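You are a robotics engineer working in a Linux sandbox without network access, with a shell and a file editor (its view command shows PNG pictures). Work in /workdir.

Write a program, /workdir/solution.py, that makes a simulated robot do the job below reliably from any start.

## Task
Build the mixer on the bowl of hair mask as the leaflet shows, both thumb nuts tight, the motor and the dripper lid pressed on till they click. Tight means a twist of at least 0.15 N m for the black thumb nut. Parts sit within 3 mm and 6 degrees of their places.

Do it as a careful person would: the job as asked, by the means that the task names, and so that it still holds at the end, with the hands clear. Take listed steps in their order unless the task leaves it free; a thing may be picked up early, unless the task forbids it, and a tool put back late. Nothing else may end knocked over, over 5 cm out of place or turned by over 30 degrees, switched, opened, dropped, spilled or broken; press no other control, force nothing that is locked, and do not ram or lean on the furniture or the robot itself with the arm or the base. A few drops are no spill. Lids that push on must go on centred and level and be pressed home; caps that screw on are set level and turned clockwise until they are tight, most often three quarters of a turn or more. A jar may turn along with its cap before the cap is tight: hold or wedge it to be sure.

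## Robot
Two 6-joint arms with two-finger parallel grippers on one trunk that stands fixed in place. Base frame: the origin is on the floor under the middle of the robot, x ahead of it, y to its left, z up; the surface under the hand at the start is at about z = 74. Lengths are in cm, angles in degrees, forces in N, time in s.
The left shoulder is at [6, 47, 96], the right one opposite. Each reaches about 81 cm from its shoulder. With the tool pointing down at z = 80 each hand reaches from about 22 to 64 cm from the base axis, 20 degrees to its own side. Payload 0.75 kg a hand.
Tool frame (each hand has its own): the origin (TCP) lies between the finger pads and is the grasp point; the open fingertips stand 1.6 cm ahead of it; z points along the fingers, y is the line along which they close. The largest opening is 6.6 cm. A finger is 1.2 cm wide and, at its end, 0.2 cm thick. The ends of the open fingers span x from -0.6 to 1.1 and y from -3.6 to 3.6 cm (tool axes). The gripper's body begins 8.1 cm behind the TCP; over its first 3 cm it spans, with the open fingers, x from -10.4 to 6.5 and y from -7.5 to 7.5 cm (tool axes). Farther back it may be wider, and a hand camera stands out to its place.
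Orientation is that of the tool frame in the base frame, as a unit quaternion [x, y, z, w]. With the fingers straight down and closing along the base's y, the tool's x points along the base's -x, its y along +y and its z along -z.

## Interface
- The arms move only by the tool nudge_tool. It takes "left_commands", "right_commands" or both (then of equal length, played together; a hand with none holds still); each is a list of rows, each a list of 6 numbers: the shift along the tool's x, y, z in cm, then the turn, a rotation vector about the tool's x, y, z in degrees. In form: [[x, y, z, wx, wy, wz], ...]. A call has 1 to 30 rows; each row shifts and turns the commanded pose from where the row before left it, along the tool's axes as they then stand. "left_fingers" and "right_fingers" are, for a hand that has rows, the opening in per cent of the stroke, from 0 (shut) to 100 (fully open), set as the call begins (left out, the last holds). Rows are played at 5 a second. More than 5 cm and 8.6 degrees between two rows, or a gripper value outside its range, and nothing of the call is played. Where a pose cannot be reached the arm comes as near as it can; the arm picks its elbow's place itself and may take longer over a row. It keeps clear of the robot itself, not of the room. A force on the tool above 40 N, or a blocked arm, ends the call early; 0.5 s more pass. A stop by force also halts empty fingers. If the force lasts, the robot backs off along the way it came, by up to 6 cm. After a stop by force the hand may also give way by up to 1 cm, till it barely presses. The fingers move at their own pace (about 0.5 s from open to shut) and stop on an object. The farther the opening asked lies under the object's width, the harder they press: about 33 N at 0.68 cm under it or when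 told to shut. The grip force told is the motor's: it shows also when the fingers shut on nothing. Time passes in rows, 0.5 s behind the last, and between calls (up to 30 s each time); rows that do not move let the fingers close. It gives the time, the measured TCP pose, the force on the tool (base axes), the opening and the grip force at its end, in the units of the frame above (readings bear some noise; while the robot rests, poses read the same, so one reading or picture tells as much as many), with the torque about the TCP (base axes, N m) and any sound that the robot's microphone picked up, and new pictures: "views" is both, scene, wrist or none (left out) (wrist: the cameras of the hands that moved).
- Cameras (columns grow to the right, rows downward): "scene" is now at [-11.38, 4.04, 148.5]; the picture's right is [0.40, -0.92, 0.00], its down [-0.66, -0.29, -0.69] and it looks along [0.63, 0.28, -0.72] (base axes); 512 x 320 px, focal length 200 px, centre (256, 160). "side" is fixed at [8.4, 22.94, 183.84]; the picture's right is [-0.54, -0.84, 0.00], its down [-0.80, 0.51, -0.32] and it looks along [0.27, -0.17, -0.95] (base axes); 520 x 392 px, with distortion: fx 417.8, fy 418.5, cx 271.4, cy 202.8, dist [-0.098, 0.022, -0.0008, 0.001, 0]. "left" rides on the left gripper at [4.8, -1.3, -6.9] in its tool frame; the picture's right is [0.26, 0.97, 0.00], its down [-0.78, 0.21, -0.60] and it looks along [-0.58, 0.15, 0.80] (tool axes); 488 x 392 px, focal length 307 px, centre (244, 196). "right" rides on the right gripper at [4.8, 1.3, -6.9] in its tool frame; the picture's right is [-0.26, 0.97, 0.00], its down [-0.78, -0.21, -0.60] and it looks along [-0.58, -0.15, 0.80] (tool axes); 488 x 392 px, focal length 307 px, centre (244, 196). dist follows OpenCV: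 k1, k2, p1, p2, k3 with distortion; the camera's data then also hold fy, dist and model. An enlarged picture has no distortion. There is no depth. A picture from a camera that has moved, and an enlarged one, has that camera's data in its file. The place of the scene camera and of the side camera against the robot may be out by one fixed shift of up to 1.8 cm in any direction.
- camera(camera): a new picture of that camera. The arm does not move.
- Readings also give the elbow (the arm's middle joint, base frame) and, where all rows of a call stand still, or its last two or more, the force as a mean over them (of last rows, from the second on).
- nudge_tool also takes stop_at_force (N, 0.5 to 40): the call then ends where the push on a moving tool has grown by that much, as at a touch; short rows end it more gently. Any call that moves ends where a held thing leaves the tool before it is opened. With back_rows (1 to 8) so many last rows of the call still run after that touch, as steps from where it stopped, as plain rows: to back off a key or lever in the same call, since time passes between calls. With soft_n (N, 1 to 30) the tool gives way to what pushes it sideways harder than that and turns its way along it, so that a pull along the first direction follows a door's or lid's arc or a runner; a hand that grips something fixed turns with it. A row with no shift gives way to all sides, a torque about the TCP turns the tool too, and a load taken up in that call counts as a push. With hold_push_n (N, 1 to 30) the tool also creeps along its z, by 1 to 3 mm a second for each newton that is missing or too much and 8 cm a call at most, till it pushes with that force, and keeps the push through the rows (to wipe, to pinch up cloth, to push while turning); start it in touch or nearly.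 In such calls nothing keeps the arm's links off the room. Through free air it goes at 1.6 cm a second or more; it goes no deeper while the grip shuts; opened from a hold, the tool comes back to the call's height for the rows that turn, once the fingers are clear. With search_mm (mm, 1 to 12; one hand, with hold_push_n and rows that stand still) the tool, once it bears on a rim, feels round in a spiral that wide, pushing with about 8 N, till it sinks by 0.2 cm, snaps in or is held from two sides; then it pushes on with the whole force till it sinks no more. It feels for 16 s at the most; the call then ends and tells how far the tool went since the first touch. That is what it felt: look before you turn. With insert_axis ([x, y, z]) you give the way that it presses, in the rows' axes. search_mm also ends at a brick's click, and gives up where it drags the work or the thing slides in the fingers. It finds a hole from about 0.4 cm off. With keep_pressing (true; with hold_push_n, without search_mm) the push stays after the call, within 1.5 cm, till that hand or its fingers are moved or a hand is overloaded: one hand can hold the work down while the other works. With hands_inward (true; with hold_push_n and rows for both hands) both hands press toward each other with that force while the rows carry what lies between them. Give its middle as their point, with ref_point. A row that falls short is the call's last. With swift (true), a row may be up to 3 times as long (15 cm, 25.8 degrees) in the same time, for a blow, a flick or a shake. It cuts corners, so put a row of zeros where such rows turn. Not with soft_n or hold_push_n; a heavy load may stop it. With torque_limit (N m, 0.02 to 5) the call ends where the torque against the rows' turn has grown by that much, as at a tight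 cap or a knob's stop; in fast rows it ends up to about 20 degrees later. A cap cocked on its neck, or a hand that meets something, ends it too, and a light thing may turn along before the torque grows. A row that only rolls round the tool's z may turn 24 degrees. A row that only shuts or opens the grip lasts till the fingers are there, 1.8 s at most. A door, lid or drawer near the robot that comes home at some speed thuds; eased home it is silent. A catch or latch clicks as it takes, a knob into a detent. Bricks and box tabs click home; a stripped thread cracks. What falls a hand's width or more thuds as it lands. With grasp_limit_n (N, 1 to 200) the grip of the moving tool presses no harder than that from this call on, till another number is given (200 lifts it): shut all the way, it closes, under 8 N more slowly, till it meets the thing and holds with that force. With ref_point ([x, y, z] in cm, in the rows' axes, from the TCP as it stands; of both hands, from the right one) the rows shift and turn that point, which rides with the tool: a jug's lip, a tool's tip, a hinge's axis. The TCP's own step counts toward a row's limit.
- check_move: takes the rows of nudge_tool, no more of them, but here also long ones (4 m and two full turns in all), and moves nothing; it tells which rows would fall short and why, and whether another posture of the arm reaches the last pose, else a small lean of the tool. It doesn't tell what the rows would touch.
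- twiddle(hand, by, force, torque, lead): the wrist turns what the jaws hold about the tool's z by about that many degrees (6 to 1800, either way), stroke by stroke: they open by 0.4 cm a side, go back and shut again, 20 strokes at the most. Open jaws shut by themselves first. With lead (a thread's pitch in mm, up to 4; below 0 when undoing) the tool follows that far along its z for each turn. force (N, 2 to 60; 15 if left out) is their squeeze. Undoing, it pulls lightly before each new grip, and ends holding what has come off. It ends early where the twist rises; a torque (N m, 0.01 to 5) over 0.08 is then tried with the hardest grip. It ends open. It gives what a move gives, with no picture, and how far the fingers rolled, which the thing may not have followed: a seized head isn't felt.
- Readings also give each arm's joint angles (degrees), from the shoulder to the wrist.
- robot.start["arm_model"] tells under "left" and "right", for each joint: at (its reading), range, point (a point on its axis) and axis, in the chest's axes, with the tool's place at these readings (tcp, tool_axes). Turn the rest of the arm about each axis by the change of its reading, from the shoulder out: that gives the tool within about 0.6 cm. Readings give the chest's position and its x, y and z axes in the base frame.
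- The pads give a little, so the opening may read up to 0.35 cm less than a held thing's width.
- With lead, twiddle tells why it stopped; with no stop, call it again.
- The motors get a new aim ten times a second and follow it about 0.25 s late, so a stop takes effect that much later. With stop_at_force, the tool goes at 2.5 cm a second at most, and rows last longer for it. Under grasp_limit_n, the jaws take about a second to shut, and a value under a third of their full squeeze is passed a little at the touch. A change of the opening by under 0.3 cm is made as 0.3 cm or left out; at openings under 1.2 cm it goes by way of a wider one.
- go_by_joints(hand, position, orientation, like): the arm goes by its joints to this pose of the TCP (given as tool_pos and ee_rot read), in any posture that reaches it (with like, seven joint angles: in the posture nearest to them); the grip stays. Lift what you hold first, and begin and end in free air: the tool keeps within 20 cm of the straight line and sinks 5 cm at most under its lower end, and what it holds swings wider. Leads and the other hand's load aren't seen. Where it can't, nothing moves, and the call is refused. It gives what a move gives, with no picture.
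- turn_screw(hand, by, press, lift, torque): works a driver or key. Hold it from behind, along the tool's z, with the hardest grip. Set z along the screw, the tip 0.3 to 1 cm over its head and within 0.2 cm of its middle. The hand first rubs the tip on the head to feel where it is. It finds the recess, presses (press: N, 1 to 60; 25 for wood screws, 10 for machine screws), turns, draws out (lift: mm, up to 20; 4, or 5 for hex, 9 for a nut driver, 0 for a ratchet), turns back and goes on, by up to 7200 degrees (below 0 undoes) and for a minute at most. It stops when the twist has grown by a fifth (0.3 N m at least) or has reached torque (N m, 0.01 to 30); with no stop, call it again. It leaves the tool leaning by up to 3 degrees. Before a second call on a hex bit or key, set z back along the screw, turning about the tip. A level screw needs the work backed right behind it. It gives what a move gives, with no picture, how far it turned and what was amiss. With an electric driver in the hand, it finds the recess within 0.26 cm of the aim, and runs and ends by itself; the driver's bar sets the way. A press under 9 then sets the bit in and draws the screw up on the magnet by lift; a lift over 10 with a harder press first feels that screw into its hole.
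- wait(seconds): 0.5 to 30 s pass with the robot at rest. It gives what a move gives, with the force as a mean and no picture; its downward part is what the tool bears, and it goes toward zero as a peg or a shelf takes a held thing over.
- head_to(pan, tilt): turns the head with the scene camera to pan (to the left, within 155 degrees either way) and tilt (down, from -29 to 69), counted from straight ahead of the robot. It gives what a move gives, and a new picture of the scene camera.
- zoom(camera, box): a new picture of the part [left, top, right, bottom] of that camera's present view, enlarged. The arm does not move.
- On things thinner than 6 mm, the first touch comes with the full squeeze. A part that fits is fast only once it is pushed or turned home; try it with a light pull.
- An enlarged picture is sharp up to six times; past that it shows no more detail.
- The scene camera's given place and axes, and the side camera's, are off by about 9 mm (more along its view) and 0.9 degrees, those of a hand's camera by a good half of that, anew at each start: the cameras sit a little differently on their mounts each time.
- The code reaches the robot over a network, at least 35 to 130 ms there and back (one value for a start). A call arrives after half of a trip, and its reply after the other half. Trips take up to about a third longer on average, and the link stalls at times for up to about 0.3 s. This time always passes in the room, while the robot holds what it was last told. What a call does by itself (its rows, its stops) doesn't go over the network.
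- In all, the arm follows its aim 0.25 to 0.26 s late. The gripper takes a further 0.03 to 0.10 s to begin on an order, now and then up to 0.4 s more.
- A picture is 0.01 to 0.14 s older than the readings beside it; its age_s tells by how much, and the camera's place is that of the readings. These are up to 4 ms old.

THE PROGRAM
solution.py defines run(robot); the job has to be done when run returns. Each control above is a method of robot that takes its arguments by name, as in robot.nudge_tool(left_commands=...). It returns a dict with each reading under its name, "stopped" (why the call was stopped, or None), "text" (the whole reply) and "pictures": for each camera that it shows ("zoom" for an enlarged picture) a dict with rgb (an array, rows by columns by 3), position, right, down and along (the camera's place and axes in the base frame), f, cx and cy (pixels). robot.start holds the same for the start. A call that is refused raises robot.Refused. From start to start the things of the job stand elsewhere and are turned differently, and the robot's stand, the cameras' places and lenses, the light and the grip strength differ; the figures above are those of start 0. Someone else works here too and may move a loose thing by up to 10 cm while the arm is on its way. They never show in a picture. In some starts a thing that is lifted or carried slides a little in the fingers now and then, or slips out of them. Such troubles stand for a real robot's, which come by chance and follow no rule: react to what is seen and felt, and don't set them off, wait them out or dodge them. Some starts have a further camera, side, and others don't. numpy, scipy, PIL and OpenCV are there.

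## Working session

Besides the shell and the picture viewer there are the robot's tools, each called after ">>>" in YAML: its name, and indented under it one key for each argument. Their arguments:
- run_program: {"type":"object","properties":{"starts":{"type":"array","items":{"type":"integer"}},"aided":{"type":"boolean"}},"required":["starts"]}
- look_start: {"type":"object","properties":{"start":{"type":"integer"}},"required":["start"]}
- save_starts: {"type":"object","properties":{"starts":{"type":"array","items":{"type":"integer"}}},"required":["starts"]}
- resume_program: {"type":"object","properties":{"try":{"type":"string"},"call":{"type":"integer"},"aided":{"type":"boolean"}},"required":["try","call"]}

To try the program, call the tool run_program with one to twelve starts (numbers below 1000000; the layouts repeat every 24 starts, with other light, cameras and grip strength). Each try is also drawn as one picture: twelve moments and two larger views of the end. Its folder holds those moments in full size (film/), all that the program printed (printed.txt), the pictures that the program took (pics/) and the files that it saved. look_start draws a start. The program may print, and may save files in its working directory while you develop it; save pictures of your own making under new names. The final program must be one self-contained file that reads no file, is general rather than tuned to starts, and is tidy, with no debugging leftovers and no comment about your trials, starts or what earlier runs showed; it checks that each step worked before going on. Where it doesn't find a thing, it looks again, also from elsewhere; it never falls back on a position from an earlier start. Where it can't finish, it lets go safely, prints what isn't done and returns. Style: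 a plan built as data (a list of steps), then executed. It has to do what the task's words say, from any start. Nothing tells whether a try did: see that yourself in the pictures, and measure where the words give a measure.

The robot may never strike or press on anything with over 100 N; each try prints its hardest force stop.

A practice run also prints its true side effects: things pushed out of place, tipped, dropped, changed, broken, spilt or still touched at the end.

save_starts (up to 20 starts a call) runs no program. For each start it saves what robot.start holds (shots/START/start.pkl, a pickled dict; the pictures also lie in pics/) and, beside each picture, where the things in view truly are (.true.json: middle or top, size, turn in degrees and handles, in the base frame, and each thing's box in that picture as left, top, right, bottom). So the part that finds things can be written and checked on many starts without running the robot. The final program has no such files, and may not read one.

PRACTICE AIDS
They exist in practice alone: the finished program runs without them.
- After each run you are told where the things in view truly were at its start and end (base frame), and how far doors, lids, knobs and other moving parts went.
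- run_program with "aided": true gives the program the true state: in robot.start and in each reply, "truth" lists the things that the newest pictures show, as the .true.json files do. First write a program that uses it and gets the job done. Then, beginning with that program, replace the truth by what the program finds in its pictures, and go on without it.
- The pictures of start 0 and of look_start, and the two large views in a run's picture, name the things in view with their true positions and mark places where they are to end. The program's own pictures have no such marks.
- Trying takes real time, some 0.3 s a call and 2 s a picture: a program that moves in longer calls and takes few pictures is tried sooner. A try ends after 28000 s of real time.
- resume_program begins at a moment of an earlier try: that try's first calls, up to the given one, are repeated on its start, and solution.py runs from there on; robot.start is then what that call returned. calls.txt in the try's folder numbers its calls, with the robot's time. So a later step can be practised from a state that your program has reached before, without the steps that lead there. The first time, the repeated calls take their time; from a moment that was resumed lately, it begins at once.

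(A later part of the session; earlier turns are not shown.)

```bash
cd /workdir; cat src/j_hands.py src/k_fit.py
```

```text
# ---------------------------------------------------------------- taking, passing and setting down

MEETING_POINTS = ((32, -6, 102), (36, -12, 100), (28, 0, 106), (36, -4, 110))


def unspun(thing, like):
    """The thing's frame, turned about its own axis to lie like another frame, unless its turn matters."""
    return thing.frame if thing.kind.keyed else thing.frame @ turn(2, yaw_of(inverse(thing.frame) @ like))


def close_on(arm, thing, width):
    arm.fingers(0)
    if not width - 0.55 < arm.gap < width + 0.3:
        withdraw(arm, opening(width))
        thing.loosen(0.5, 8)
        raise Mishap(f"the fingers did not get the {thing.kind.name}")
    take_on(arm, thing, width)


def take_on(arm, thing, width):
    """Notes that the pads have centred a thing, which rides with the hand from now on."""
    local = inverse(arm.frame) @ thing.frame
    handle = carry(local, (*thing.kind.handle, 0))
    between = handle + local[:3, 2] * ((PAD - handle) @ local[:3, 2])
    local = shift(0, -between[1]) @ local
    thing.attach(arm, local, np.zeros((6, 6)))
    arm.load, arm.width = thing, width
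    thing.stir(0.12, 3.0)


def check_load(bench, arm):
    """Makes sure that the hand still has its part, and finds how it lies there."""
    thing = arm.load
    if arm.gap < 0.2:
        let_go(arm, STROKE)
        raise Lost(thing)
    if not bench.look(arm, thing):
        raise Mishap(f"the {thing.kind.name} can't be made out in the hand")


def let_go(arm, gap=None, parent=None):
    """Opens the fingers; the thing stays where it is."""
    thing, frame = arm.load, arm.load.frame
    arm.fingers(opening(arm.width) if gap is None else gap)
    arm.load = None
    thing.attach(parent, frame if parent is None else inverse(parent.frame) @ frame, doubt(0.15, 3.0))


def reach_for(bench, arm, thing, hold, width):
    """Brings the open fingers round a thing."""
    planned = thing.frame

    def goal(back=0.0):
        return unspun(thing, planned) @ inverse(hold) @ shift(z=-back)

    bench.park(arm.mate)
    bench.travel(arm, arm.solve(goal(BACK)), opening(width))
    if not bench.look(arm, thing):
        raise Lost(thing)
    postures = arm.solve(np.array([goal(1.8), goal()]))
    moved = length(difference(thing.frame, planned, thing.kind.shape.centre)[:3])
    if moved > 1.5 or np.isinf(strain(postures)).any() or bench.clearance(arm, postures, without=[thing]).min() < 0:
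        raise Mishap(f"the {thing.kind.name} lies otherwise than it seemed")
    arm.glide(goal(1.8))
    arm.settle(goal(1.5), within=0.08)
    arm.glide(goal(), 0.3, free=False)


def withdraw(arm, gap):
    arm.fingers(gap)
    arm.glide(arm.frame @ shift(z=-BACK), 0.4, free=False)


def pick(bench, arm, thing, hold, width, lift):
    reach_for(bench, arm, thing, hold, width)
    close_on(arm, thing, width)
    arm.glide(shift(z=lift) @ arm.frame, 0.4, free=False)
    check_load(bench, arm)


def stage(bench, arm, frame):
    """Sets the held part down."""
    thing = arm.load
    bench.travel(arm, arm.solve(shift(z=LIFT) @ frame @ inverse(thing.local)))
    check_load(bench, arm)
    tool = frame @ inverse(thing.local)
    arm.settle(shift(z=0.7) @ tool, within=0.1)
    arm.glide(shift(z=-0.15) @ tool, 0.2, free=False)
    let_go(arm)
    thing.attach(None, frame, doubt((0.3, 0.3, 0.05), (1.0, 1.0, 5.0)))
    arm.glide(arm.frame @ shift(z=-BACK), free=False)


def put_down(bench, arm):
    """Lays a part on a free place however it hangs in the hand, and takes it as missing."""
    thing = arm.load
    bottom = min(carry(frame, shape.hull)[:, 2].min() for shape, frame in (thing.body, arm.body))
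    hanging = shift(*-thing.centre[:2], 0.2 - bottom) @ arm.frame
    tools = np.array([shift(*carry(spot, thing.kind.shape.centre)[:2], spot[2, 3]) @ SPINS @ hanging for spot in free_spots(bench, thing, 8)])
    if len(tools):
        postures = arm.solve(np.array([tools, shift(z=5) @ tools]))
        cost = strain(postures).max(0) + pinch_cost(bench.clearance(arm, postures[0].reshape(-1, 6), without=bench.boards), 0.05).reshape(len(tools), -1)
        if np.isfinite(cost.min()):
            bench.travel(arm, postures[1][cheapest(cost)])
            arm.glide(tools[cheapest(cost)], 0.2, free=False)
            let_go(arm)
            arm.glide(arm.frame @ shift(z=-BACK), free=False)
            thing.missing = True


def fetch_nearer(bench, thing):
    """Takes a part that no good grip gets at in any way at all, and lays it where the hands have more choice."""
    arm, hold, width = easiest(bench, thing, rough_grips(thing))
    reach_for(bench, arm, thing, hold, width)
    arm.fingers(0)
    if arm.gap > 0.3:
        take_on(arm, thing, width)
        arm.glide(shift(z=LIFT) @ arm.frame, 0.4, free=False)
        put_down(bench, arm)
    else:
        withdraw(arm, opening(width))
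    search(bench, thing)


def meeting(bench, giver, options):
    """Postures in which the two hands can meet, for the first of the taker's holds that allows it."""
    taker, thing = giver.mate, giver.load
    turns = np.array([turn(2, heading) @ turn(1, 180 - tilt) @ turn(2, roll) for tilt in (15, 40, 65, 90, 115)
                      for heading in giver.mirror * np.arange(30, 151, 30) for roll in range(0, 360, 30)])
    tools = np.concatenate([shift(*(point - carry(frame @ thing.local, thing.kind.shape.centre))) @ frame[None]
                            for point in MEETING_POINTS for frame in turns])
    for hold, width in options:
        others = tools @ thing.local @ inverse(hold)
        mine, theirs = giver.solve(np.array([tools, tools @ shift(z=-5)])), taker.solve(np.array([others, others @ shift(z=-5)]))
        facing = np.maximum(0.5 - taker.mirror * others[:, 1, 2], 0) + np.maximum(0.5 - giver.mirror * tools[:, 1, 2], 0)
        cost = strain(mine).max(0) + strain(theirs).max(0) + 3 * facing
        cost += (np.abs(mine[0] - mine[1]).max(1) / 25) ** 2 + (np.abs(theirs[0] - theirs[1]).max(1) / 25) ** 2
        for k in np.argsort(cost)[:30]:
            balls = np.vstack([spread_balls(tools[k], hand_balls(STROKE)), spread_balls(others[k] @ shift(z=-5), hand_balls(STROKE))])
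            if cost[k] < 4 and room_for(balls, bench.bodies(), 3.0) > 2.5:
                return mine[0, k], hold, width
    raise Mishap(f"the hands find no way to pass the {thing.kind.name}")


def hand_over(bench, giver, options):
    taker, thing = giver.mate, giver.load
    joints, hold, width = meeting(bench, giver, options)
    bench.travel(giver, joints)
    planned = thing.frame

    def goal(back=0.0):
        return unspun(thing, planned) @ inverse(hold) @ shift(z=-back)

    bench.travel(taker, taker.solve(goal(5)), min(width + LEEWAY + 0.2, STROKE))
    check_load(bench, giver)
    for back in (2.5, 1.2):
        bench.look(taker, thing)
        taker.glide(goal(back))
    taker.settle(goal(1.2), within=0.06)
    taker.glide(goal(), 0.3, free=False)
    close_on(taker, thing, width)
    giver.load = None
    giver.fingers(min(giver.width + LEEWAY + 0.2, STROKE))
    giver.glide(giver.frame @ shift(z=-5), 0.3, free=False)
    check_load(bench, taker)
    bench.park(giver)


# ---------------------------------------------------------------- fitting a part

PROBES = np.vstack([ring(0.12, 4, 45), ring(0.22, 8), ring(0.34, 8, 22)])
STEP_DOWN = 0.45
THREAD = 0.72       # how far above its seat a nut takes the thread
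PITCH = 0.1
NUT_DEPTH = TIP + 0.85
NUT_GAP = 3.6
SWING = 156.0       # how far the hand rolls to either side in a stroke
TIGHT = 0.25        # readings of the twist, which hold some friction too
WELL_TIGHT = 0.36


def seat_error(thing, seat):
    """How far a part is from a frame in the room: sideways, upward and in angle."""
    miss = inverse(seat) @ thing.frame
    return length(miss[:2, 3]), float(miss[2, 3]), max(tilt_of(miss), abs(yaw_of(miss)) * thing.kind.keyed)


def check_seat(bench, arm, thing, proud=0.0):
    """Makes sure that a part sits where it belongs, or at most so much higher."""
    def sits():
        aside, above, angle = seat_error(thing, thing.parent.frame @ thing.seat)
        return aside < 0.35 and above < proud + 0.3 and angle < 6

    bench.look(arm, thing.parent)
    if not (bench.look(arm, thing) and sits()):
        bench.inspect(arm, thing, 2)
        if not sits():
            raise Mishap(f"the {thing.kind.name} does not sit right")


class Descent:
    """The way of a held part down on to its seat."""

    def __init__(self, bench, arm, step, seat):
        self.bench, self.arm, self.step, self.seat = bench, arm, step, seat
        self.thing, self.base = arm.load, bench.fitted[step.base]
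        self.aside = np.zeros(2)

    def tool(self, height):
        place = self.base.frame @ self.seat @ shift(z=height)
        if self.step.guide:
            shaft = self.bench.fitted[self.step.guide].frame
            top = carry(shaft, (0, 0, min(carry(inverse(shaft), place[:3, 3])[2], BEATER.shape.hull[:, 2].max())))
            place = shift(*(top - place[:3, 3])[:2] * np.clip((height - 0.6) / (self.step.entry - 1.2), 0, 1)) @ place
        return shift(*self.aside) @ place @ inverse(self.thing.local)

    @property
    def height(self):
        return seat_error(self.thing, self.base.frame @ self.seat)[1]

    def hover(self, height, within=0.04):
        self.arm.glide(self.tool(height))
        self.arm.settle(self.tool(height), self.thing.local[:3, 3], within)

    def line_up(self):
        bench, arm = self.bench, self.arm
        self.hover(self.step.entry + 2.0, 0.1)
        check_load(bench, arm)
        if bench.look(arm, self.base, [t for t in bench.fitted.values() if t is not self.base]) == 0:
            raise Lost(self.base)
        if np.isinf(strain(arm.solve(self.tool(0)))) or length(difference(self.tool(self.step.entry + 2.0), arm.frame)[:3]) > 2:
            raise Mishap(f"the {self.thing.kind.name} is not over its place")
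        self.hover(self.step.entry + 0.3)

    def sink(self, height):
        """Goes down toward a height, and tells whether the way was free."""
        if self.arm.glide(self.tool(height), 0.15, free=False):
            raise Mishap(f"the {self.thing.kind.name} was stopped on its way down")
        return self.height - height < (0.25 if self.arm.push > 5.5 else 0.8)

    def feel_down(self, end=0.0):
        """Lowers the part step by step. Where it is held up, lifts it a little and tries again a hair to the side."""
        probes, aim = list(PROBES), self.height
        while self.height > end + 0.15:
            aim = max(min(aim, self.height) - STEP_DOWN, min(end - 0.2, aim - 0.15))
            if not self.sink(aim):
                aim = self.height
                if aim < end + 0.28:
                    break
                self.arm.glide(self.tool(aim + 0.3), 0.3, free=False)
                if not probes:
                    self.arm.glide(self.tool(self.step.entry + 1), 0.3, free=False)
                    raise Mishap(f"the {self.thing.kind.name} does not go on")
                self.aside = probes.pop(0)
                self.arm.settle(self.tool(aim + 0.2), self.thing.local[:3, 3], 0.04, 2)

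    def release(self):
        self.arm.glide(self.tool(self.height), 0.2, free=False)
        sunk = min(self.height, 0)
        let_go(self.arm, parent=self.base)
        self.thing.local = shift(z=-sunk) @ self.thing.local
        self.arm.glide(self.arm.frame @ shift(z=-BACK), 0.4, free=False)


def lay(descent):
    descent.line_up()
    descent.feel_down()
    descent.sink(-0.25)
    descent.release()


def press_till_click(arm, tool, point, forces):
    """Presses down harder and harder, unless the fingers slip. Tells whether a click was heard."""
    def clicked():
        return "snap" in arm.heard or "click" in arm.heard

    for force in forces:
        if clicked() or arm.frame[2, 3] < tool[2, 3] - 0.6 or arm.press(tool, -UP, force, point):
            break
    return clicked()


def snap_on(descent):
    arm, thing = descent.arm, descent.thing
    descent.line_up()
    arm.heard = ""
    descent.feel_down(0.12)
    thing.clicked = press_till_click(arm, descent.tool(0.1), thing.local[:3, 3], (10, 15, 19, 23, 26, 29))
    descent.release()


def press_home(bench, step):
    """Presses a part that has not clicked yet with the fingertips, from above."""
    thing = bench.fitted[step.base]
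    if not thing.clicked:
        bench.inspect(bench.left, thing)
        gap, top = thing.kind.face
        holds = np.array([shift(0.34 + 0.5 * np.sign(pitch), 0, TIP + 0.3) @ turn(1, 180 + pitch) @ shift(z=-top) @ SPINS
                          for pitch in (0, 12, -12, 24, -24)])
        arm, hold, width = easiest(bench, thing, Grips(holds, np.full(5, gap - 2 * LEEWAY), np.array([0, 0.3, 0.3, 0.8, 0.8])))
        reach_for(bench, arm, thing, hold, width)
        arm.heard, tool = "", arm.frame @ shift(z=0.3)
        thing.clicked = press_till_click(arm, tool, (0, 0, TIP), (8, 20, 26, 30, 33, 36, 40, 45))
        arm.glide(tool @ shift(z=-BACK), 0.3, free=False)
        check_seat(bench, arm, thing)
        if not thing.clicked:
            raise Mishap(f"no click of the {thing.kind.name} was heard")


def tighten(arm):
    """Bears down and turns on in small steps while the twist grows. Gives the greatest twist."""
    twists = [0.0]
    while arm.rolled < SWING + 10 and twists[-1] < WELL_TIGHT and (len(twists) < 6 or max(twists[-4:]) > max(twists[:-4]) + 0.04):
        arm.play([[0, 0, float(np.clip((11 - arm.push) / 35, -0.1, 0.2)), 0, 0, 0], [0, 0, 0, 0, 0, 3], STILL, STILL])
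        twists.append(arm.twist)
    arm.aim = arm.joints
    return max(twists)


def over_nut(arm, nut, height):
    """The posture in which the hand takes a nut on its stud, rolled back for a stroke."""
    joints = arm.solve(nut.parent.frame @ nut.seat @ shift(z=height + NUT_DEPTH) @ turn(1, 180))
    return np.r_[joints[:5], -arm.mirror * SWING]


def stroke(arm, nut, tool, height):
    """Turns a nut as far as the wrist goes, or till it is tight. Gives its new height and the twist."""
    arm.press(tool, -UP, 7, PAD)
    twist = 0.0
    for _ in range(12):
        if twist < TIGHT and arm.rolled < SWING - 5 and arm.roll(SWING - arm.rolled, 24 if height > 0.3 else 7, torque_limit=0.1):
            twist = tighten(arm)
    return max(height - PITCH * (arm.rolled + SWING) / 360, 0), twist


def leave_nut(arm, nut, height):
    nut.local = nut.seat @ shift(z=height)
    arm.follow([np.r_[over_nut(arm, nut, height)[:5], arm.joints[5]]], 0.3, 2, False, gap=NUT_GAP)


def start_nut(descent):
    """Sets a nut on its stud, gives it a first turn, and lets go only if it is seen to be on the stud."""
    bench, arm, nut = descent.bench, descent.arm, descent.thing
    descent.seat = descent.seat @ turn(2, SWING + arm.rolled)
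    arm.roll(-SWING - arm.rolled)
    descent.line_up()
    descent.sink(THREAD - 0.1)
    height, _ = stroke(arm, nut, descent.tool(THREAD), THREAD)
    check_load(bench, arm)
    bench.look(arm, descent.base, bench.all(COVER))
    if seat_error(nut, descent.base.frame @ nut.seat)[0] > 0.22:
        arm.glide(shift(z=2) @ arm.frame, 0.2, free=False)
        raise Mishap("the thumb nut has missed its stud")
    arm.load = None
    nut.attach(descent.base, nut.seat, doubt((0.1, 0.1, 0.3), 2.0))
    leave_nut(arm, nut, height)
    withdraw(arm, NUT_GAP)


def tighten_nut(bench, step):
    """Runs a nut down its stud stroke by stroke, and turns it tight."""
    nut, twist = bench.fitted[step.base], 0.0
    arm = min(bench.arms, key=lambda arm: strain(over_nut(arm, nut, BACK)))
    bench.park(arm.mate)
    bench.travel(arm, over_nut(arm, nut, BACK), NUT_GAP)
    bench.look(arm, nut.parent, bench.all(COVER))
    if not bench.look(arm, nut):
        bench.inspect(arm, nut)
        bench.travel(arm, over_nut(arm, nut, BACK), NUT_GAP)
    height = float(np.clip((nut.local - nut.seat)[2, 3], 0, THREAD))
    arm.glide(arm.tool_at(over_nut(arm, nut, height)), 0.3)
    for _ in range(12):
        tool = arm.tool_at(over_nut(arm, nut, height))
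        arm.settle(tool, PAD, 0.08, 2)
        arm.fingers(0)
        if not 1.6 < arm.gap < 2.5:
            break
        height, twist = stroke(arm, nut, tool, height)
        leave_nut(arm, nut, height)
        if twist >= TIGHT:
            break
        arm.roll(-SWING - arm.rolled)
    withdraw(arm, NUT_GAP)
    nut.loosen((0.02, 0.02, 0.3), 0.1)
    nut.parent.loosen((0.1, 0.1, 0.01), (0.1, 0.1, 4))
    check_seat(bench, arm, nut)
    if twist < TIGHT:
        raise Mishap("the thumb nut does not get tight")


def lid_askew(bench):
    """How far the lid is turned on the bowl. The bowl's own turn shows in the beaters' hubs, through the glass."""
    bowl, lid, arm = bench.bowl, bench.fitted["lid"], bench.left
    bench.inspect(arm, bench.fitted["cover"])
    slip = np.zeros(Belief.SIZE)
    slip[bowl.slot][5], slip[lid.slot][5] = 2.5, -2.5
    bench.belief.cov += np.outer(slip, slip)
    for _ in bench.tour(arm, carry(bowl.frame, 3 * UP), 26, 2, 22):
        bench.look(arm, lid, [bench.fitted["cover"]])
        view = bench.snap(arm, bench.all(BEATER))
        for beater in bench.all(BEATER):
            beater.attach(bowl, shift(*beater.seat[:3, 3]) @ turn(2, yaw_of(beater.local)), doubt(0.02, (2, 2, 30)))
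            bench.measure(arm, view, beater, 0.28)
    return yaw_of(inverse(lid.seat) @ lid.local)


def square_lid(bench, step):
    """Tightening drags the lid round on the bowl; takes what stands on it and turns it back."""
    lid, handle = bench.fitted["lid"], bench.fitted[step.base]
    for attempt in range(4):
        if abs(lid_askew(bench)) < (2.5 if handle.kind is COVER and attempt < 2 else 4):
            return
        if attempt < 3:
            arm, hold, width = easiest(bench, handle, grips_of(handle.kind))
            reach_for(bench, arm, handle, hold, width)
            arm.fingers(0)
            goal = bench.bowl.frame @ lid.seat @ inverse(lid.frame) @ arm.frame
            arm.glide(goal, 0.1, free=False)
            arm.settle(goal, PAD, 0.08, 1)
            withdraw(arm, opening(width))
            lid.attach(bench.bowl, lid.seat, doubt((0.15, 0.15, 0.05), (0.3, 0.3, 3.0)))
    raise Mishap("the lid stays askew")
```

```bash
cd /workdir; cat src/m_job.py harness.py; cat tools/lg.sh tools/ed.py tools/build.py
```

```text
# ---------------------------------------------------------------- the job


def stud_strain(bench, frame):
    """How awkward it is to turn the nuts, were the bowl at this frame."""
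    tools = np.array([[frame @ shift(*xy, z) @ turn(1, 180) for z in (15, 19.5)] for xy in STUDS])
    return np.min([strain(arm.solve(tools) * (1, 1, 1, 1, 1, 0)).max(1) for arm in bench.arms], 0).max()


def draw_bowl_near(bench, step):
    """Where the hands can't get straight over the nuts, draws the bowl nearer by its rim."""
    bowl = bench.bowl
    for _ in range(3):
        if stud_strain(bench, bowl.frame) < 0.4:
            return
        bench.inspect(bench.left, bowl)
        others = [t.body for t in bench.things if t.root is not bowl]
        wall = np.array([(*xy, z, 0.3) for radius, z in ((6.1, 0.4), (6.5, 2.5), (7, 5), (7.5, 8.5)) for xy in ring(radius, 48)])
        options = []
        for way in (shift(x, y) for x in np.arange(-20, 0.1, 1.0) for y in np.arange(-10, 14.1, 1.0)):
            if (way @ bowl.frame)[0, 3] > 37 and stud_strain(bench, shift(0.7, -0.7) @ way @ bowl.frame) < 0.3:
                sweep = np.array([shift(*share * way[:3, 3]) @ bowl.frame for share in (0.25, 0.5, 0.75, 1)])
                room = room_for(spread_balls(sweep, wall), others, 2.0).min()
                options += [(length(way[:3, 3]) - 1.5 * room, way)] * bool(room > 0.3)
        if not options:
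            raise Mishap("there is no room to draw the bowl nearer")
        way = min(options, key=lambda option: option[0])[1]
        side = turn(2, np.degrees(np.arctan2(way[1, 3], way[0, 3])) - yaw_of(bowl.frame)) @ shift(7.5, 0, 8.4)
        holds = inverse(np.array([side @ turn(1, 180 + lean) @ turn(2, np.array([90, -90])) for lean in (6, 13, 20)]))
        onward = reach_costs(bench, bench.left, bowl, holds, np.full(3, 1.2), way @ bowl.frame, 1.0)
        arm, hold, width = easiest(bench, bowl, Grips(holds, np.full(3, 1.2), np.array([0, 0.4, 1.0])), onward)
        reach_for(bench, arm, bowl, hold, width)
        arm.fingers(0)
        start = arm.frame
        arm.glide(way @ start, 0.12, free=False)
        bowl.local = shift(*(arm.frame - start)[:2, 3]) @ bowl.local
        bowl.loosen((0.5, 0.5, 0.01), (0.01, 0.01, 8))
        arm.relax()
        withdraw(arm, opening(width))
        bench.inspect(arm, bowl, 2)
    if stud_strain(bench, bowl.frame) >= 0.4:
        raise Mishap("the bowl stays too far away")


def bring(bench, thing, step):
    """Takes a part from where it lies to the hand that can fit it. Gives that arm and the seat."""
    ways = Ways(bench, thing, step)
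    for _ in range(8):
        arm = next((arm for arm in bench.arms if arm.load), None)
        if arm is None:
            arm = bench.left if thing.centre[1] > 3 else bench.right
            bench.park(arm.mate)
            if thing.parent is None:
                identify(bench, arm, thing)
            else:
                bench.inspect(arm, thing, 2)
            lift = max(thing.kind.lift, step.entry + 0.5 if thing.parent else 0)
            grip = ways.first_grip(lift)
            if grip is None:
                fetch_nearer(bench, thing)
                continue
            arm, hold, width = grip
            pick(bench, arm, thing, hold, width, lift)
        move, target = ways.next_move(arm)
        if move == "fit":
            return arm, target
        {"stage": stage, "pass": hand_over}[move](bench, arm, target)
    raise Mishap(f"the {thing.kind.name} does not get to its place")


def mount(bench, step):
    """Fetches a part and puts it on its seat."""
    spare = [thing for thing in bench.all(step.kind) if thing not in bench.fitted.values()]
    thing = min(spare, key=lambda t: (t.parent is None, t.missing, t.tries, length(t.centre - bench.bowl.centre)))
    thing.tries += 1
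    if thing.missing:
        search(bench, thing)
    if not any(arm.load for arm in bench.arms):
        bench.park(bench.right)
        bench.inspect(bench.left, bench.fitted[step.base])
    arm, thing.seat = bring(bench, thing, step)
    descent = Descent(bench, arm, step, thing.seat)
    bench.park(arm.mate)
    bench.travel(arm, arm.solve(descent.tool(step.entry + 2)))
    step.finish(descent)
    check_seat(bench, arm, thing, step.proud)
    bench.fitted[step.name] = thing
    if step.kind is LID and thing.seat[0, 0] < 0:
        bench.fitted["beater 1"], bench.fitted["beater 2"] = bench.fitted["beater 2"], bench.fitted["beater 1"]


@dataclass
class Step:
    name: str
    action: object
    base: str = "bowl"    # the fitted part that carries the new one, or that the step works on
    kind: Kind = None
    seats: tuple = ()     # the new part's frame in its base's; either one where there are two
    entry: float = 0.0    # how far above its seat it first may touch
    finish: object = lay
    proud: float = 0.0    # how far above its seat it may stay for now
    slant: float = 110    # the greatest angle between the hand and the part's axis
    guide: str = ""       # the shaft that it slides down on
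    tries: int = 8
    vital: bool = True    # the work can't go on without it


PLAN = [
    Step("survey of the bench", survey, tries=3),
    Step("bowl within reach", draw_bowl_near, tries=1, vital=False),
    *[Step(f"beater {n}", mount, "bowl", BEATER, (shift(*xy, 1.3),), 2.5) for n, xy in enumerate(SHAFTS, 1)],
    Step("bowl within reach, with the beaters out of its way", draw_bowl_near, tries=3, vital=False),
    Step("lid", mount, "bowl", LID, (shift(z=9.3), shift(z=9.3) @ turn(2, 180)), 3.8),
    *[Step(f"bush {n}", mount, "lid", BUSH, (shift(*xy, -0.49),), 3.0, guide=f"beater {n}") for n, xy in enumerate(SHAFTS, 1)],
    *[Step(f"orange gear {n}", mount, "lid", ORANGE, (shift(*xy, 0.91),), 1.6, guide=f"beater {n}") for n, xy in enumerate(SHAFTS, 1)],
    Step("blue gear", mount, "lid", BLUE, (shift(*DRIVE, 0.9),), 2.4),
    Step("cover", mount, "lid", COVER, (shift(),), 4.2, proud=0.1),
    Step("thumb nut 1", mount, "lid", NUT, (shift(*STUDS[0], 3.26),), 0.9, start_nut, THREAD, 5),
    Step("thumb nut 1 tight", tighten_nut, "thumb nut 1", tries=4),
    Step("thumb nut 2", mount, "lid", NUT, (shift(*STUDS[1], 3.26),), 0.9, start_nut, THREAD, 5),
    Step("thumb nut 2 tight", tighten_nut, "thumb nut 2", tries=4),
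    Step("thumb nut 1 still tight", tighten_nut, "thumb nut 1", tries=3, vital=False),
    Step("lid square on the bowl", square_lid, "cover", tries=2, vital=False),
    Step("motor", mount, "cover", MOTOR, (shift(*DRIVE, 3.26),), 1.6, snap_on, 0.2, 50),
    Step("motor clicked", press_home, "motor", tries=2, vital=False),
    Step("dripper", mount, "lid", DRIPPER, (shift(*SPOUT, -1.2),), 1.2),
    Step("dripper lid", mount, "dripper", CAP, (shift(z=5.7),), 0.5, snap_on, 0.2, 50),
    Step("dripper lid clicked", press_home, "dripper lid", tries=2, vital=False),
    Step("drip pin", mount, "dripper lid", PIN, (shift(z=1.5 - 5.52),), 5.6),
    Step("lid still square", square_lid, "motor", tries=2, vital=False),
]


def lose(bench, thing):
    """Gives a thing up as missing, unless others ride on it that would hide it."""
    if all(t.parent is not thing or t.kind is BEATER for t in bench.things):
        fallen = shift(z=TABLE_Z - carry(thing.frame, thing.kind.shape.hull)[:, 2].min()) @ thing.frame
        thing.false_places.append(fallen[:2, 3])
        thing.attach(None, fallen, doubt(1.0, 10.0))
        thing.missing = True
        for name in [name for name, fitted in bench.fitted.items() if fitted is thing is not bench.bowl]:
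            del bench.fitted[name]
            bench.done.discard(name)


def recover(bench, mishap, start_anew):
    """Gets the hands clear after a mishap, and finds again what was lost."""
    for arm in bench.arms:
        thing = arm.load
        if thing:
            arm.fingers(0)
            if arm.gap < 0.2:
                let_go(arm, opening(arm.width))
                lose(bench, thing)
        above = arm.raised(arm.joints, 4)
        if bench.clearance(arm, arm.joints[None])[0] < min(1.5, bench.clearance(arm, above[None])[0]):
            arm.follow([above], 0.3, free=False)
    if isinstance(mishap, Lost) and mishap.thing.parent not in bench.arms:
        lose(bench, mishap.thing)
    for arm in bench.arms:
        if arm.load and start_anew:
            put_down(bench, arm)
    if start_anew or any(thing.missing for thing in bench.things):
        look_over(bench)
    if bench.bowl.missing:
        search(bench, bench.bowl)


def execute(bench, plan):
    """Works through the plan, always at the first step that isn't done. Gives the names of the steps that failed."""
    setbacks, passed_over = Counter(), []
    while todo := [step for step in plan if step.name not in bench.done and step.name not in passed_over]:
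        step = todo[0]
        try:
            step.action(bench, step)
            bench.done.add(step.name)
        except (Mishap, bench.robot.Refused) as mishap:
            print(f"{step.name}: {mishap}")
            setbacks[step.name] += 1
            with suppress(Mishap, bench.robot.Refused):
                recover(bench, mishap, setbacks[step.name] % 3 == 0)
            if setbacks[step.name] >= step.tries:
                if step.vital:
                    break
                passed_over.append(step.name)
    return [step.name for step in plan if step.name not in bench.done]


def run(robot):
    bench = Bench(robot)
    undone = execute(bench, PLAN)
    for arm in bench.arms:
        with suppress(Mishap, robot.Refused):
            if arm.load:
                put_down(bench, arm)
            bench.park(arm)
    print("Not done: " + ", ".join(undone) if undone else "The mixer is built.")
"""Development wrappers: logging, overlays, checkpoints."""
import sys,os,time,pickle,io,json,glob
sys.path.insert(0,'/workdir')
import core
from core import *
np.set_printoptions(precision=2,suppress=True,linewidth=200)
KINDS={k.name:k for k in vars(core).values() if isinstance(k,Kind)}
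TRUE={'mixer bowl':BOWL,'bowl lid':LID,'wire beater':BEATER,'grey bush':BUSH,'orange gear':ORANGE,'blue gear':BLUE,'gear cover':COVER,'black thumb nut':NUT,'cordless motor':MOTOR,'oil dripper':DRIPPER,'dripper lid':CAP,'red drip pin':PIN}
class S: n=0; robot=None; out=None; truth=[]; pic=0; save="runs" in os.getcwd(); t0=time.time()
def log(*a):
    if S.out is None: S.out=open('log.txt','w')
    print("%4d"%S.n,*a,file=S.out,flush=True)
S.seen={}
core.print=lambda *a: (log('MISHAP',*a),print(*a))
def watch(truth):
    for t in truth:
        if t['name'] in ('cordless motor','mixer bowl','oil dripper','dripper lid','red drip pin','gear cover','bowl lid','blue gear'):
            o=S.seen.get(t['name'])
            if o is None or length(np.subtract(o['centre'],t['centre']))>0.25 or abs(wrap(o['yaw']-t['yaw']))>4:
                if o is not None and o['centre'][2]<79 and t['centre'][2]<79: log('  moved',t['name'],o['centre'],o['yaw'],'->',t['centre'],t['yaw'])
                S.seen[t['name']]=t
class Spy:
    def __init__(s,robot): s.r=robot; s.start=robot.start; s.Refused=robot.Refused; S.robot=s
    def __getattr__(s,name):
        def f(**k):
            S.n+=1
            try: r=getattr(s.r,name)(**k)
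            except s.Refused as e: log('REFUSED',name,str(e)[:200]); raise
            if r.get('truth'): S.truth=r['truth']+(S.truth if k.get('camera')=='scene' and name=='zoom' else []); watch(r['truth'])
            extra=[l for l in r['text'].split('\n') if l and not l.startswith(('left_','right_','left joints','right joints','time_s','chest','head pan','zoom','scene','picture'))]
            if r['stopped'] or (extra and name not in('zoom',)): log('   !',name,r['stopped'] or '',[e[:220] for e in extra if e!=r['stopped']])
            return r
        return f
def overlay(view,shape,frames,name):
    out=[view.outline(shape,T,500)[1] for T in frames]; px=np.vstack(out)
    if not len(px): return
    lo,hi=np.maximum(px.min(0)-25,0).astype(int),np.minimum(px.max(0)+25,view.size).astype(int)
    k=400/max(hi-lo); im=cv2.resize(view.rgb[lo[1]:hi[1],lo[0]:hi[0]],None,fx=k,fy=k,interpolation=cv2.INTER_CUBIC)
    im=(255*(im/255.)**0.75).astype(np.uint8)
    for P,c in zip(out,[(255,0,255),(0,255,255)]):
        for p in P[::1 if c[0] else 3]:
            x,y=(p-lo+0.5)*k-0.5; cv2.circle(im,(int(x*8),int(y*8)),7,c,-1,cv2.LINE_AA,3)
    os.makedirs('m',exist_ok=True); cv2.imwrite('m/%04d_%s.jpg'%(S.n,name.replace(' ','')),im[::-1,::-1,::-1])
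def true_of(thing):
    c=[t for t in S.truth if TRUE.get(t['name']) is thing.kind]
    return min(c,key=lambda t:length(thing.centre-t['centre'])) if c else None
def wrap_(owner,name,after=None,before=None):
    old=getattr(owner,name)
    def new(*a,**k):
        if before: before(*a,**k)
        r=old(*a,**k)
        if after: after(r,*a,**k)
        return r
    setattr(owner,name,new)
def on_match(fit,bench,view,kind,frame,unsure):
    d=difference(fit.frame,frame,kind.shape.centre)
    S.last='%s score %.2f seen %d step %s chi %.0f'%(kind.name,fit.score,fit.seen,d,d@np.linalg.solve(unsure,d))
    if kind.name=='fingers': log('  m',S.last)
    elif S.save: overlay(view,kind.shape,[fit.frame,frame],kind.name)
def on_measure(r,bench,arm,view,thing,*a):
    if r is None: return
    t=true_of(thing)
    log('  m' if r else '  m FAIL',arm.side[0],S.last,*(['true',thing.centre-t['centre'],'tilt %.1f/%d'%(tilt_of(thing.frame),t['tilt'])] if t else []))
wrap_(Bench,'match',on_match); wrap_(Bench,'measure',on_measure)
wrap_(Bench,'route',lambda r,b,arm,goal,gap=None: log(' travel',arm.side,goal.round(),'short %.1f'%r[1]))
wrap_(Arm,'settle',lambda r,arm,goal,point=(0,0,0),*a,**k: log('  settle',difference(arm.frame,goal,point)))
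wrap_(Arm,'fingers',lambda r,arm,gap,**k: log('  fingers',arm.side,gap,'->',arm.gap,arm.reply[arm.side+'_grip_force']))
wrap_(core.Descent,'sink',lambda r,d,h: log('  sink to %.2f at %.2f'%(h,d.height),'aside',d.aside,'off',difference(d.arm.frame,d.tool(d.height),d.thing.local[:3,3]),'F',d.arm.reply[d.arm.side+'_force'],'gap',d.arm.gap))
def pitch(hold): return round(float(np.degrees(np.arctan2(-hold[0,2],-hold[2,2]))))
wrap_(core,'pick',before=lambda b,arm,thing,hold,width,lift: log('PICK',arm.side,thing.kind.name,'pitch',pitch(hold),'w',width,'at',thing.centre))
wrap_(core,'stage',before=lambda b,arm,frame: log('STAGE',arm.side,frame[:3,3]))
wrap_(core,'hand_over',before=lambda b,arm,o: log('PASS',arm.side,[pitch(h) for h,w in o]))
wrap_(core.Descent,'line_up',before=lambda d: log('FIT',d.arm.side,d.step.name,'pitch',pitch(d.arm.load.local)))
wrap_(core,'put_down',before=lambda b,arm: log('PUT DOWN',arm.side))
wrap_(core,'search',before=lambda b,t: log('SEARCH',t.kind.name))
wrap_(core,'check_seat',lambda r,b,arm,t,*a: log('SEAT',t.kind.name,np.array(seat_error(t,t.parent.frame@t.seat))))
def on_look_for(r,b,camera,view,things,found):
    for thing in things:
        t=true_of(thing); sc=np.array([s.score for s in found if s.kind is thing.kind][:3])
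        if thing.missing and len(things)>1 and camera is not b.head and not (sc>0.2).any(): continue
        log('  spot',thing.kind.name,*(['MISSING'] if thing.missing else [thing.centre,'tilt %d'%tilt_of(thing.frame)]+(['true',thing.centre-t['centre'],t['tilt']] if t else [])),sc)
        if thing.missing and len(things)==1 and S.save: cv2.imwrite('m/%04d_miss_%s.jpg'%(S.n,thing.kind.name.replace(' ','')),view.rgb[:,:,::-1])
wrap_(core,'look_for',on_look_for)
wrap_(core,'identify',lambda r,b,arm,t: log('IDENT',t.kind.name,t.centre,'tilt %d'%tilt_of(t.frame),*(['true',t.centre-true_of(t)['centre'],true_of(t)['tilt']] if true_of(t) else [])))
def yaws(): return [(t['name'],t['yaw']) for t in S.truth if t['name'] in('mixer bowl','bowl lid')]
wrap_(core,'lid_askew',lambda r,b: log('ASKEW %.1f bowl %.1f lid %.1f'%(r,yaw_of(b.bowl.frame),yaw_of(b.fitted['lid'].frame)),yaws()))
wrap_(core,'fetch_nearer',before=lambda b,t: log('FETCH NEARER',t.kind.name))
wrap_(core,'seat_error',lambda r,t,seat: log('  nut off',np.array(r)) if t.kind is NUT and t.parent in t.belief.nodes[:6] and r[1]<1 else 0)
def hook(step):
    act=step.action
    def action(b,s):
        log('STEP',s.name); act(b,s); b.done.add(s.name); checkpoint(b,s.name)
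    step.action=action
for _s in PLAN: hook(_s)
def resume(robot,path,upto=None):
    robot=Spy(robot); b=restore('/workdir/runs/'+path+'.pkl'); log('undone',execute(b,PLAN[:upto])); return b
os.makedirs('m',exist_ok=True) if S.save else 0
class P(pickle.Pickler):
    def persistent_id(s,o):
        if isinstance(o,Kind): return o.name
        if isinstance(o,Spy): return 'robot'
class U(pickle.Unpickler):
    def persistent_load(s,i): return S.robot if i=='robot' else KINDS[i]
def checkpoint(bench,tag):
    os.makedirs('ck',exist_ok=True)
    for a in bench.arms: a.reply={k:v for k,v in a.reply.items() if k!='pictures'}
    with open('ck/%s.pkl'%tag,'wb') as f: P(f).dump((bench,S.n))
    log('CHECKPOINT',tag,'call',S.n,'real %.0f cpu %.0f'%(time.time()-S.t0,time.process_time()),'robot',bench.left.reply['time_s'])
def restore(path):
    bench,S.n=U(open(path,'rb')).load(); return bench
def true_things(start):
    T={}
    for f in glob.glob('/workdir/shots/%d/pics/*.true.json'%start):
        for t in json.load(open(f))['things']: T[(t['name'],tuple(t['centre']))]=t
    return list(T.values())
def _before_follow(arm,path,*a,**k): S.f0=(arm.joints.copy(),arm.aim.copy(),arm.droop.copy())
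def _after_follow(r,arm,path,pace=1.0,rest=1,free=True,**k):
    with open('servo.jsonl','a') as f: f.write(json.dumps(dict(n=S.n,side=arm.side,q0=S.f0[0].tolist(),a0=S.f0[1].tolist(),droop=S.f0[2].tolist(),path=np.array(path).tolist(),aim=arm.aim.tolist(),q=arm.joints.tolist(),free=free,pace=pace,rest=rest,load=arm.load.kind.name if arm.load else None,t=arm.reply['time_s'],stop=bool(r)))+'\n')
def rejoin(b,run,n):
    """Arms' state as it was after call n of a run."""
    S.n=n
    for a in b.arms: a.note(S.robot.start)
    for l in open('/workdir/runs/%s/servo.jsonl'%run):
        d=json.loads(l)
        if d['n']<=n:
            a=b.left if d['side']=='left' else b.right; a.aim=np.array(d['aim']); a.droop=np.array(d['droop'])
def tr(*names): return [(t['name'][-5:],t['centre'],t['yaw'],t['tilt']) for t in S.truth if t['name'] in names and t['centre'][2]>78]
wrap_(Arm,'roll',lambda r,arm,d,*a,**k: log('  roll %.0f at %.0f T %.2f F %.0f'%(d,arm.rolled,arm.twist,arm.push),*tr('bowl lid','black thumb nut')) if d>0 else 0)
wrap_(Arm,'press',lambda r,arm,goal,way,force,*a,**k: log('  press',force,'F',arm.reply[arm.side+'_force'],'at',difference(arm.frame,goal)))
_t=core.tighten
def _tighten(arm):
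    old=arm.play
    def play(*a,**k): r=old(*a,**k); log('   tighten at %.0f T %.2f F %.0f'%(arm.rolled,arm.twist,arm.push),*tr('bowl lid')); return r
    arm.play=play
    try: return _t(arm)
    finally: del arm.play
core.tighten=_tighten
#!/bin/bash
# last run's log without routine lines
d=$(ls -d /workdir/runs/*${S:+_start$S} | tail -1); echo $d
grep -v -e "m fingers" -e " hidden" -e "travel .*short -" ${X:+-e "$X"} $d/log.txt | cut -c1-${W:-175} | tail -n ${1:-60}
def edit(p,*pairs):
    p='/workdir/'+p; s=open(p).read()
    for a,b in pairs:
        assert s.count(a)==1,(p,s.count(a),a); s=s.replace(a,b)
    open(p,'w').write(s)
def between(p,a,b,new):
    p='/workdir/'+p; s=open(p).read(); i=s.index(a); j=s.index(b,i) if b else len(s)
    open(p,'w').write(s[:i]+new+s[j:])
import glob,sys
def source(upto='z'):
    return ''.join(open(f).read() for f in sorted(glob.glob('/workdir/src/*.py')) if f.split('/')[-1][0]<=upto).rstrip()+'\n'
if __name__=='__main__':
    open('/workdir/core.py','w').write(source())
```

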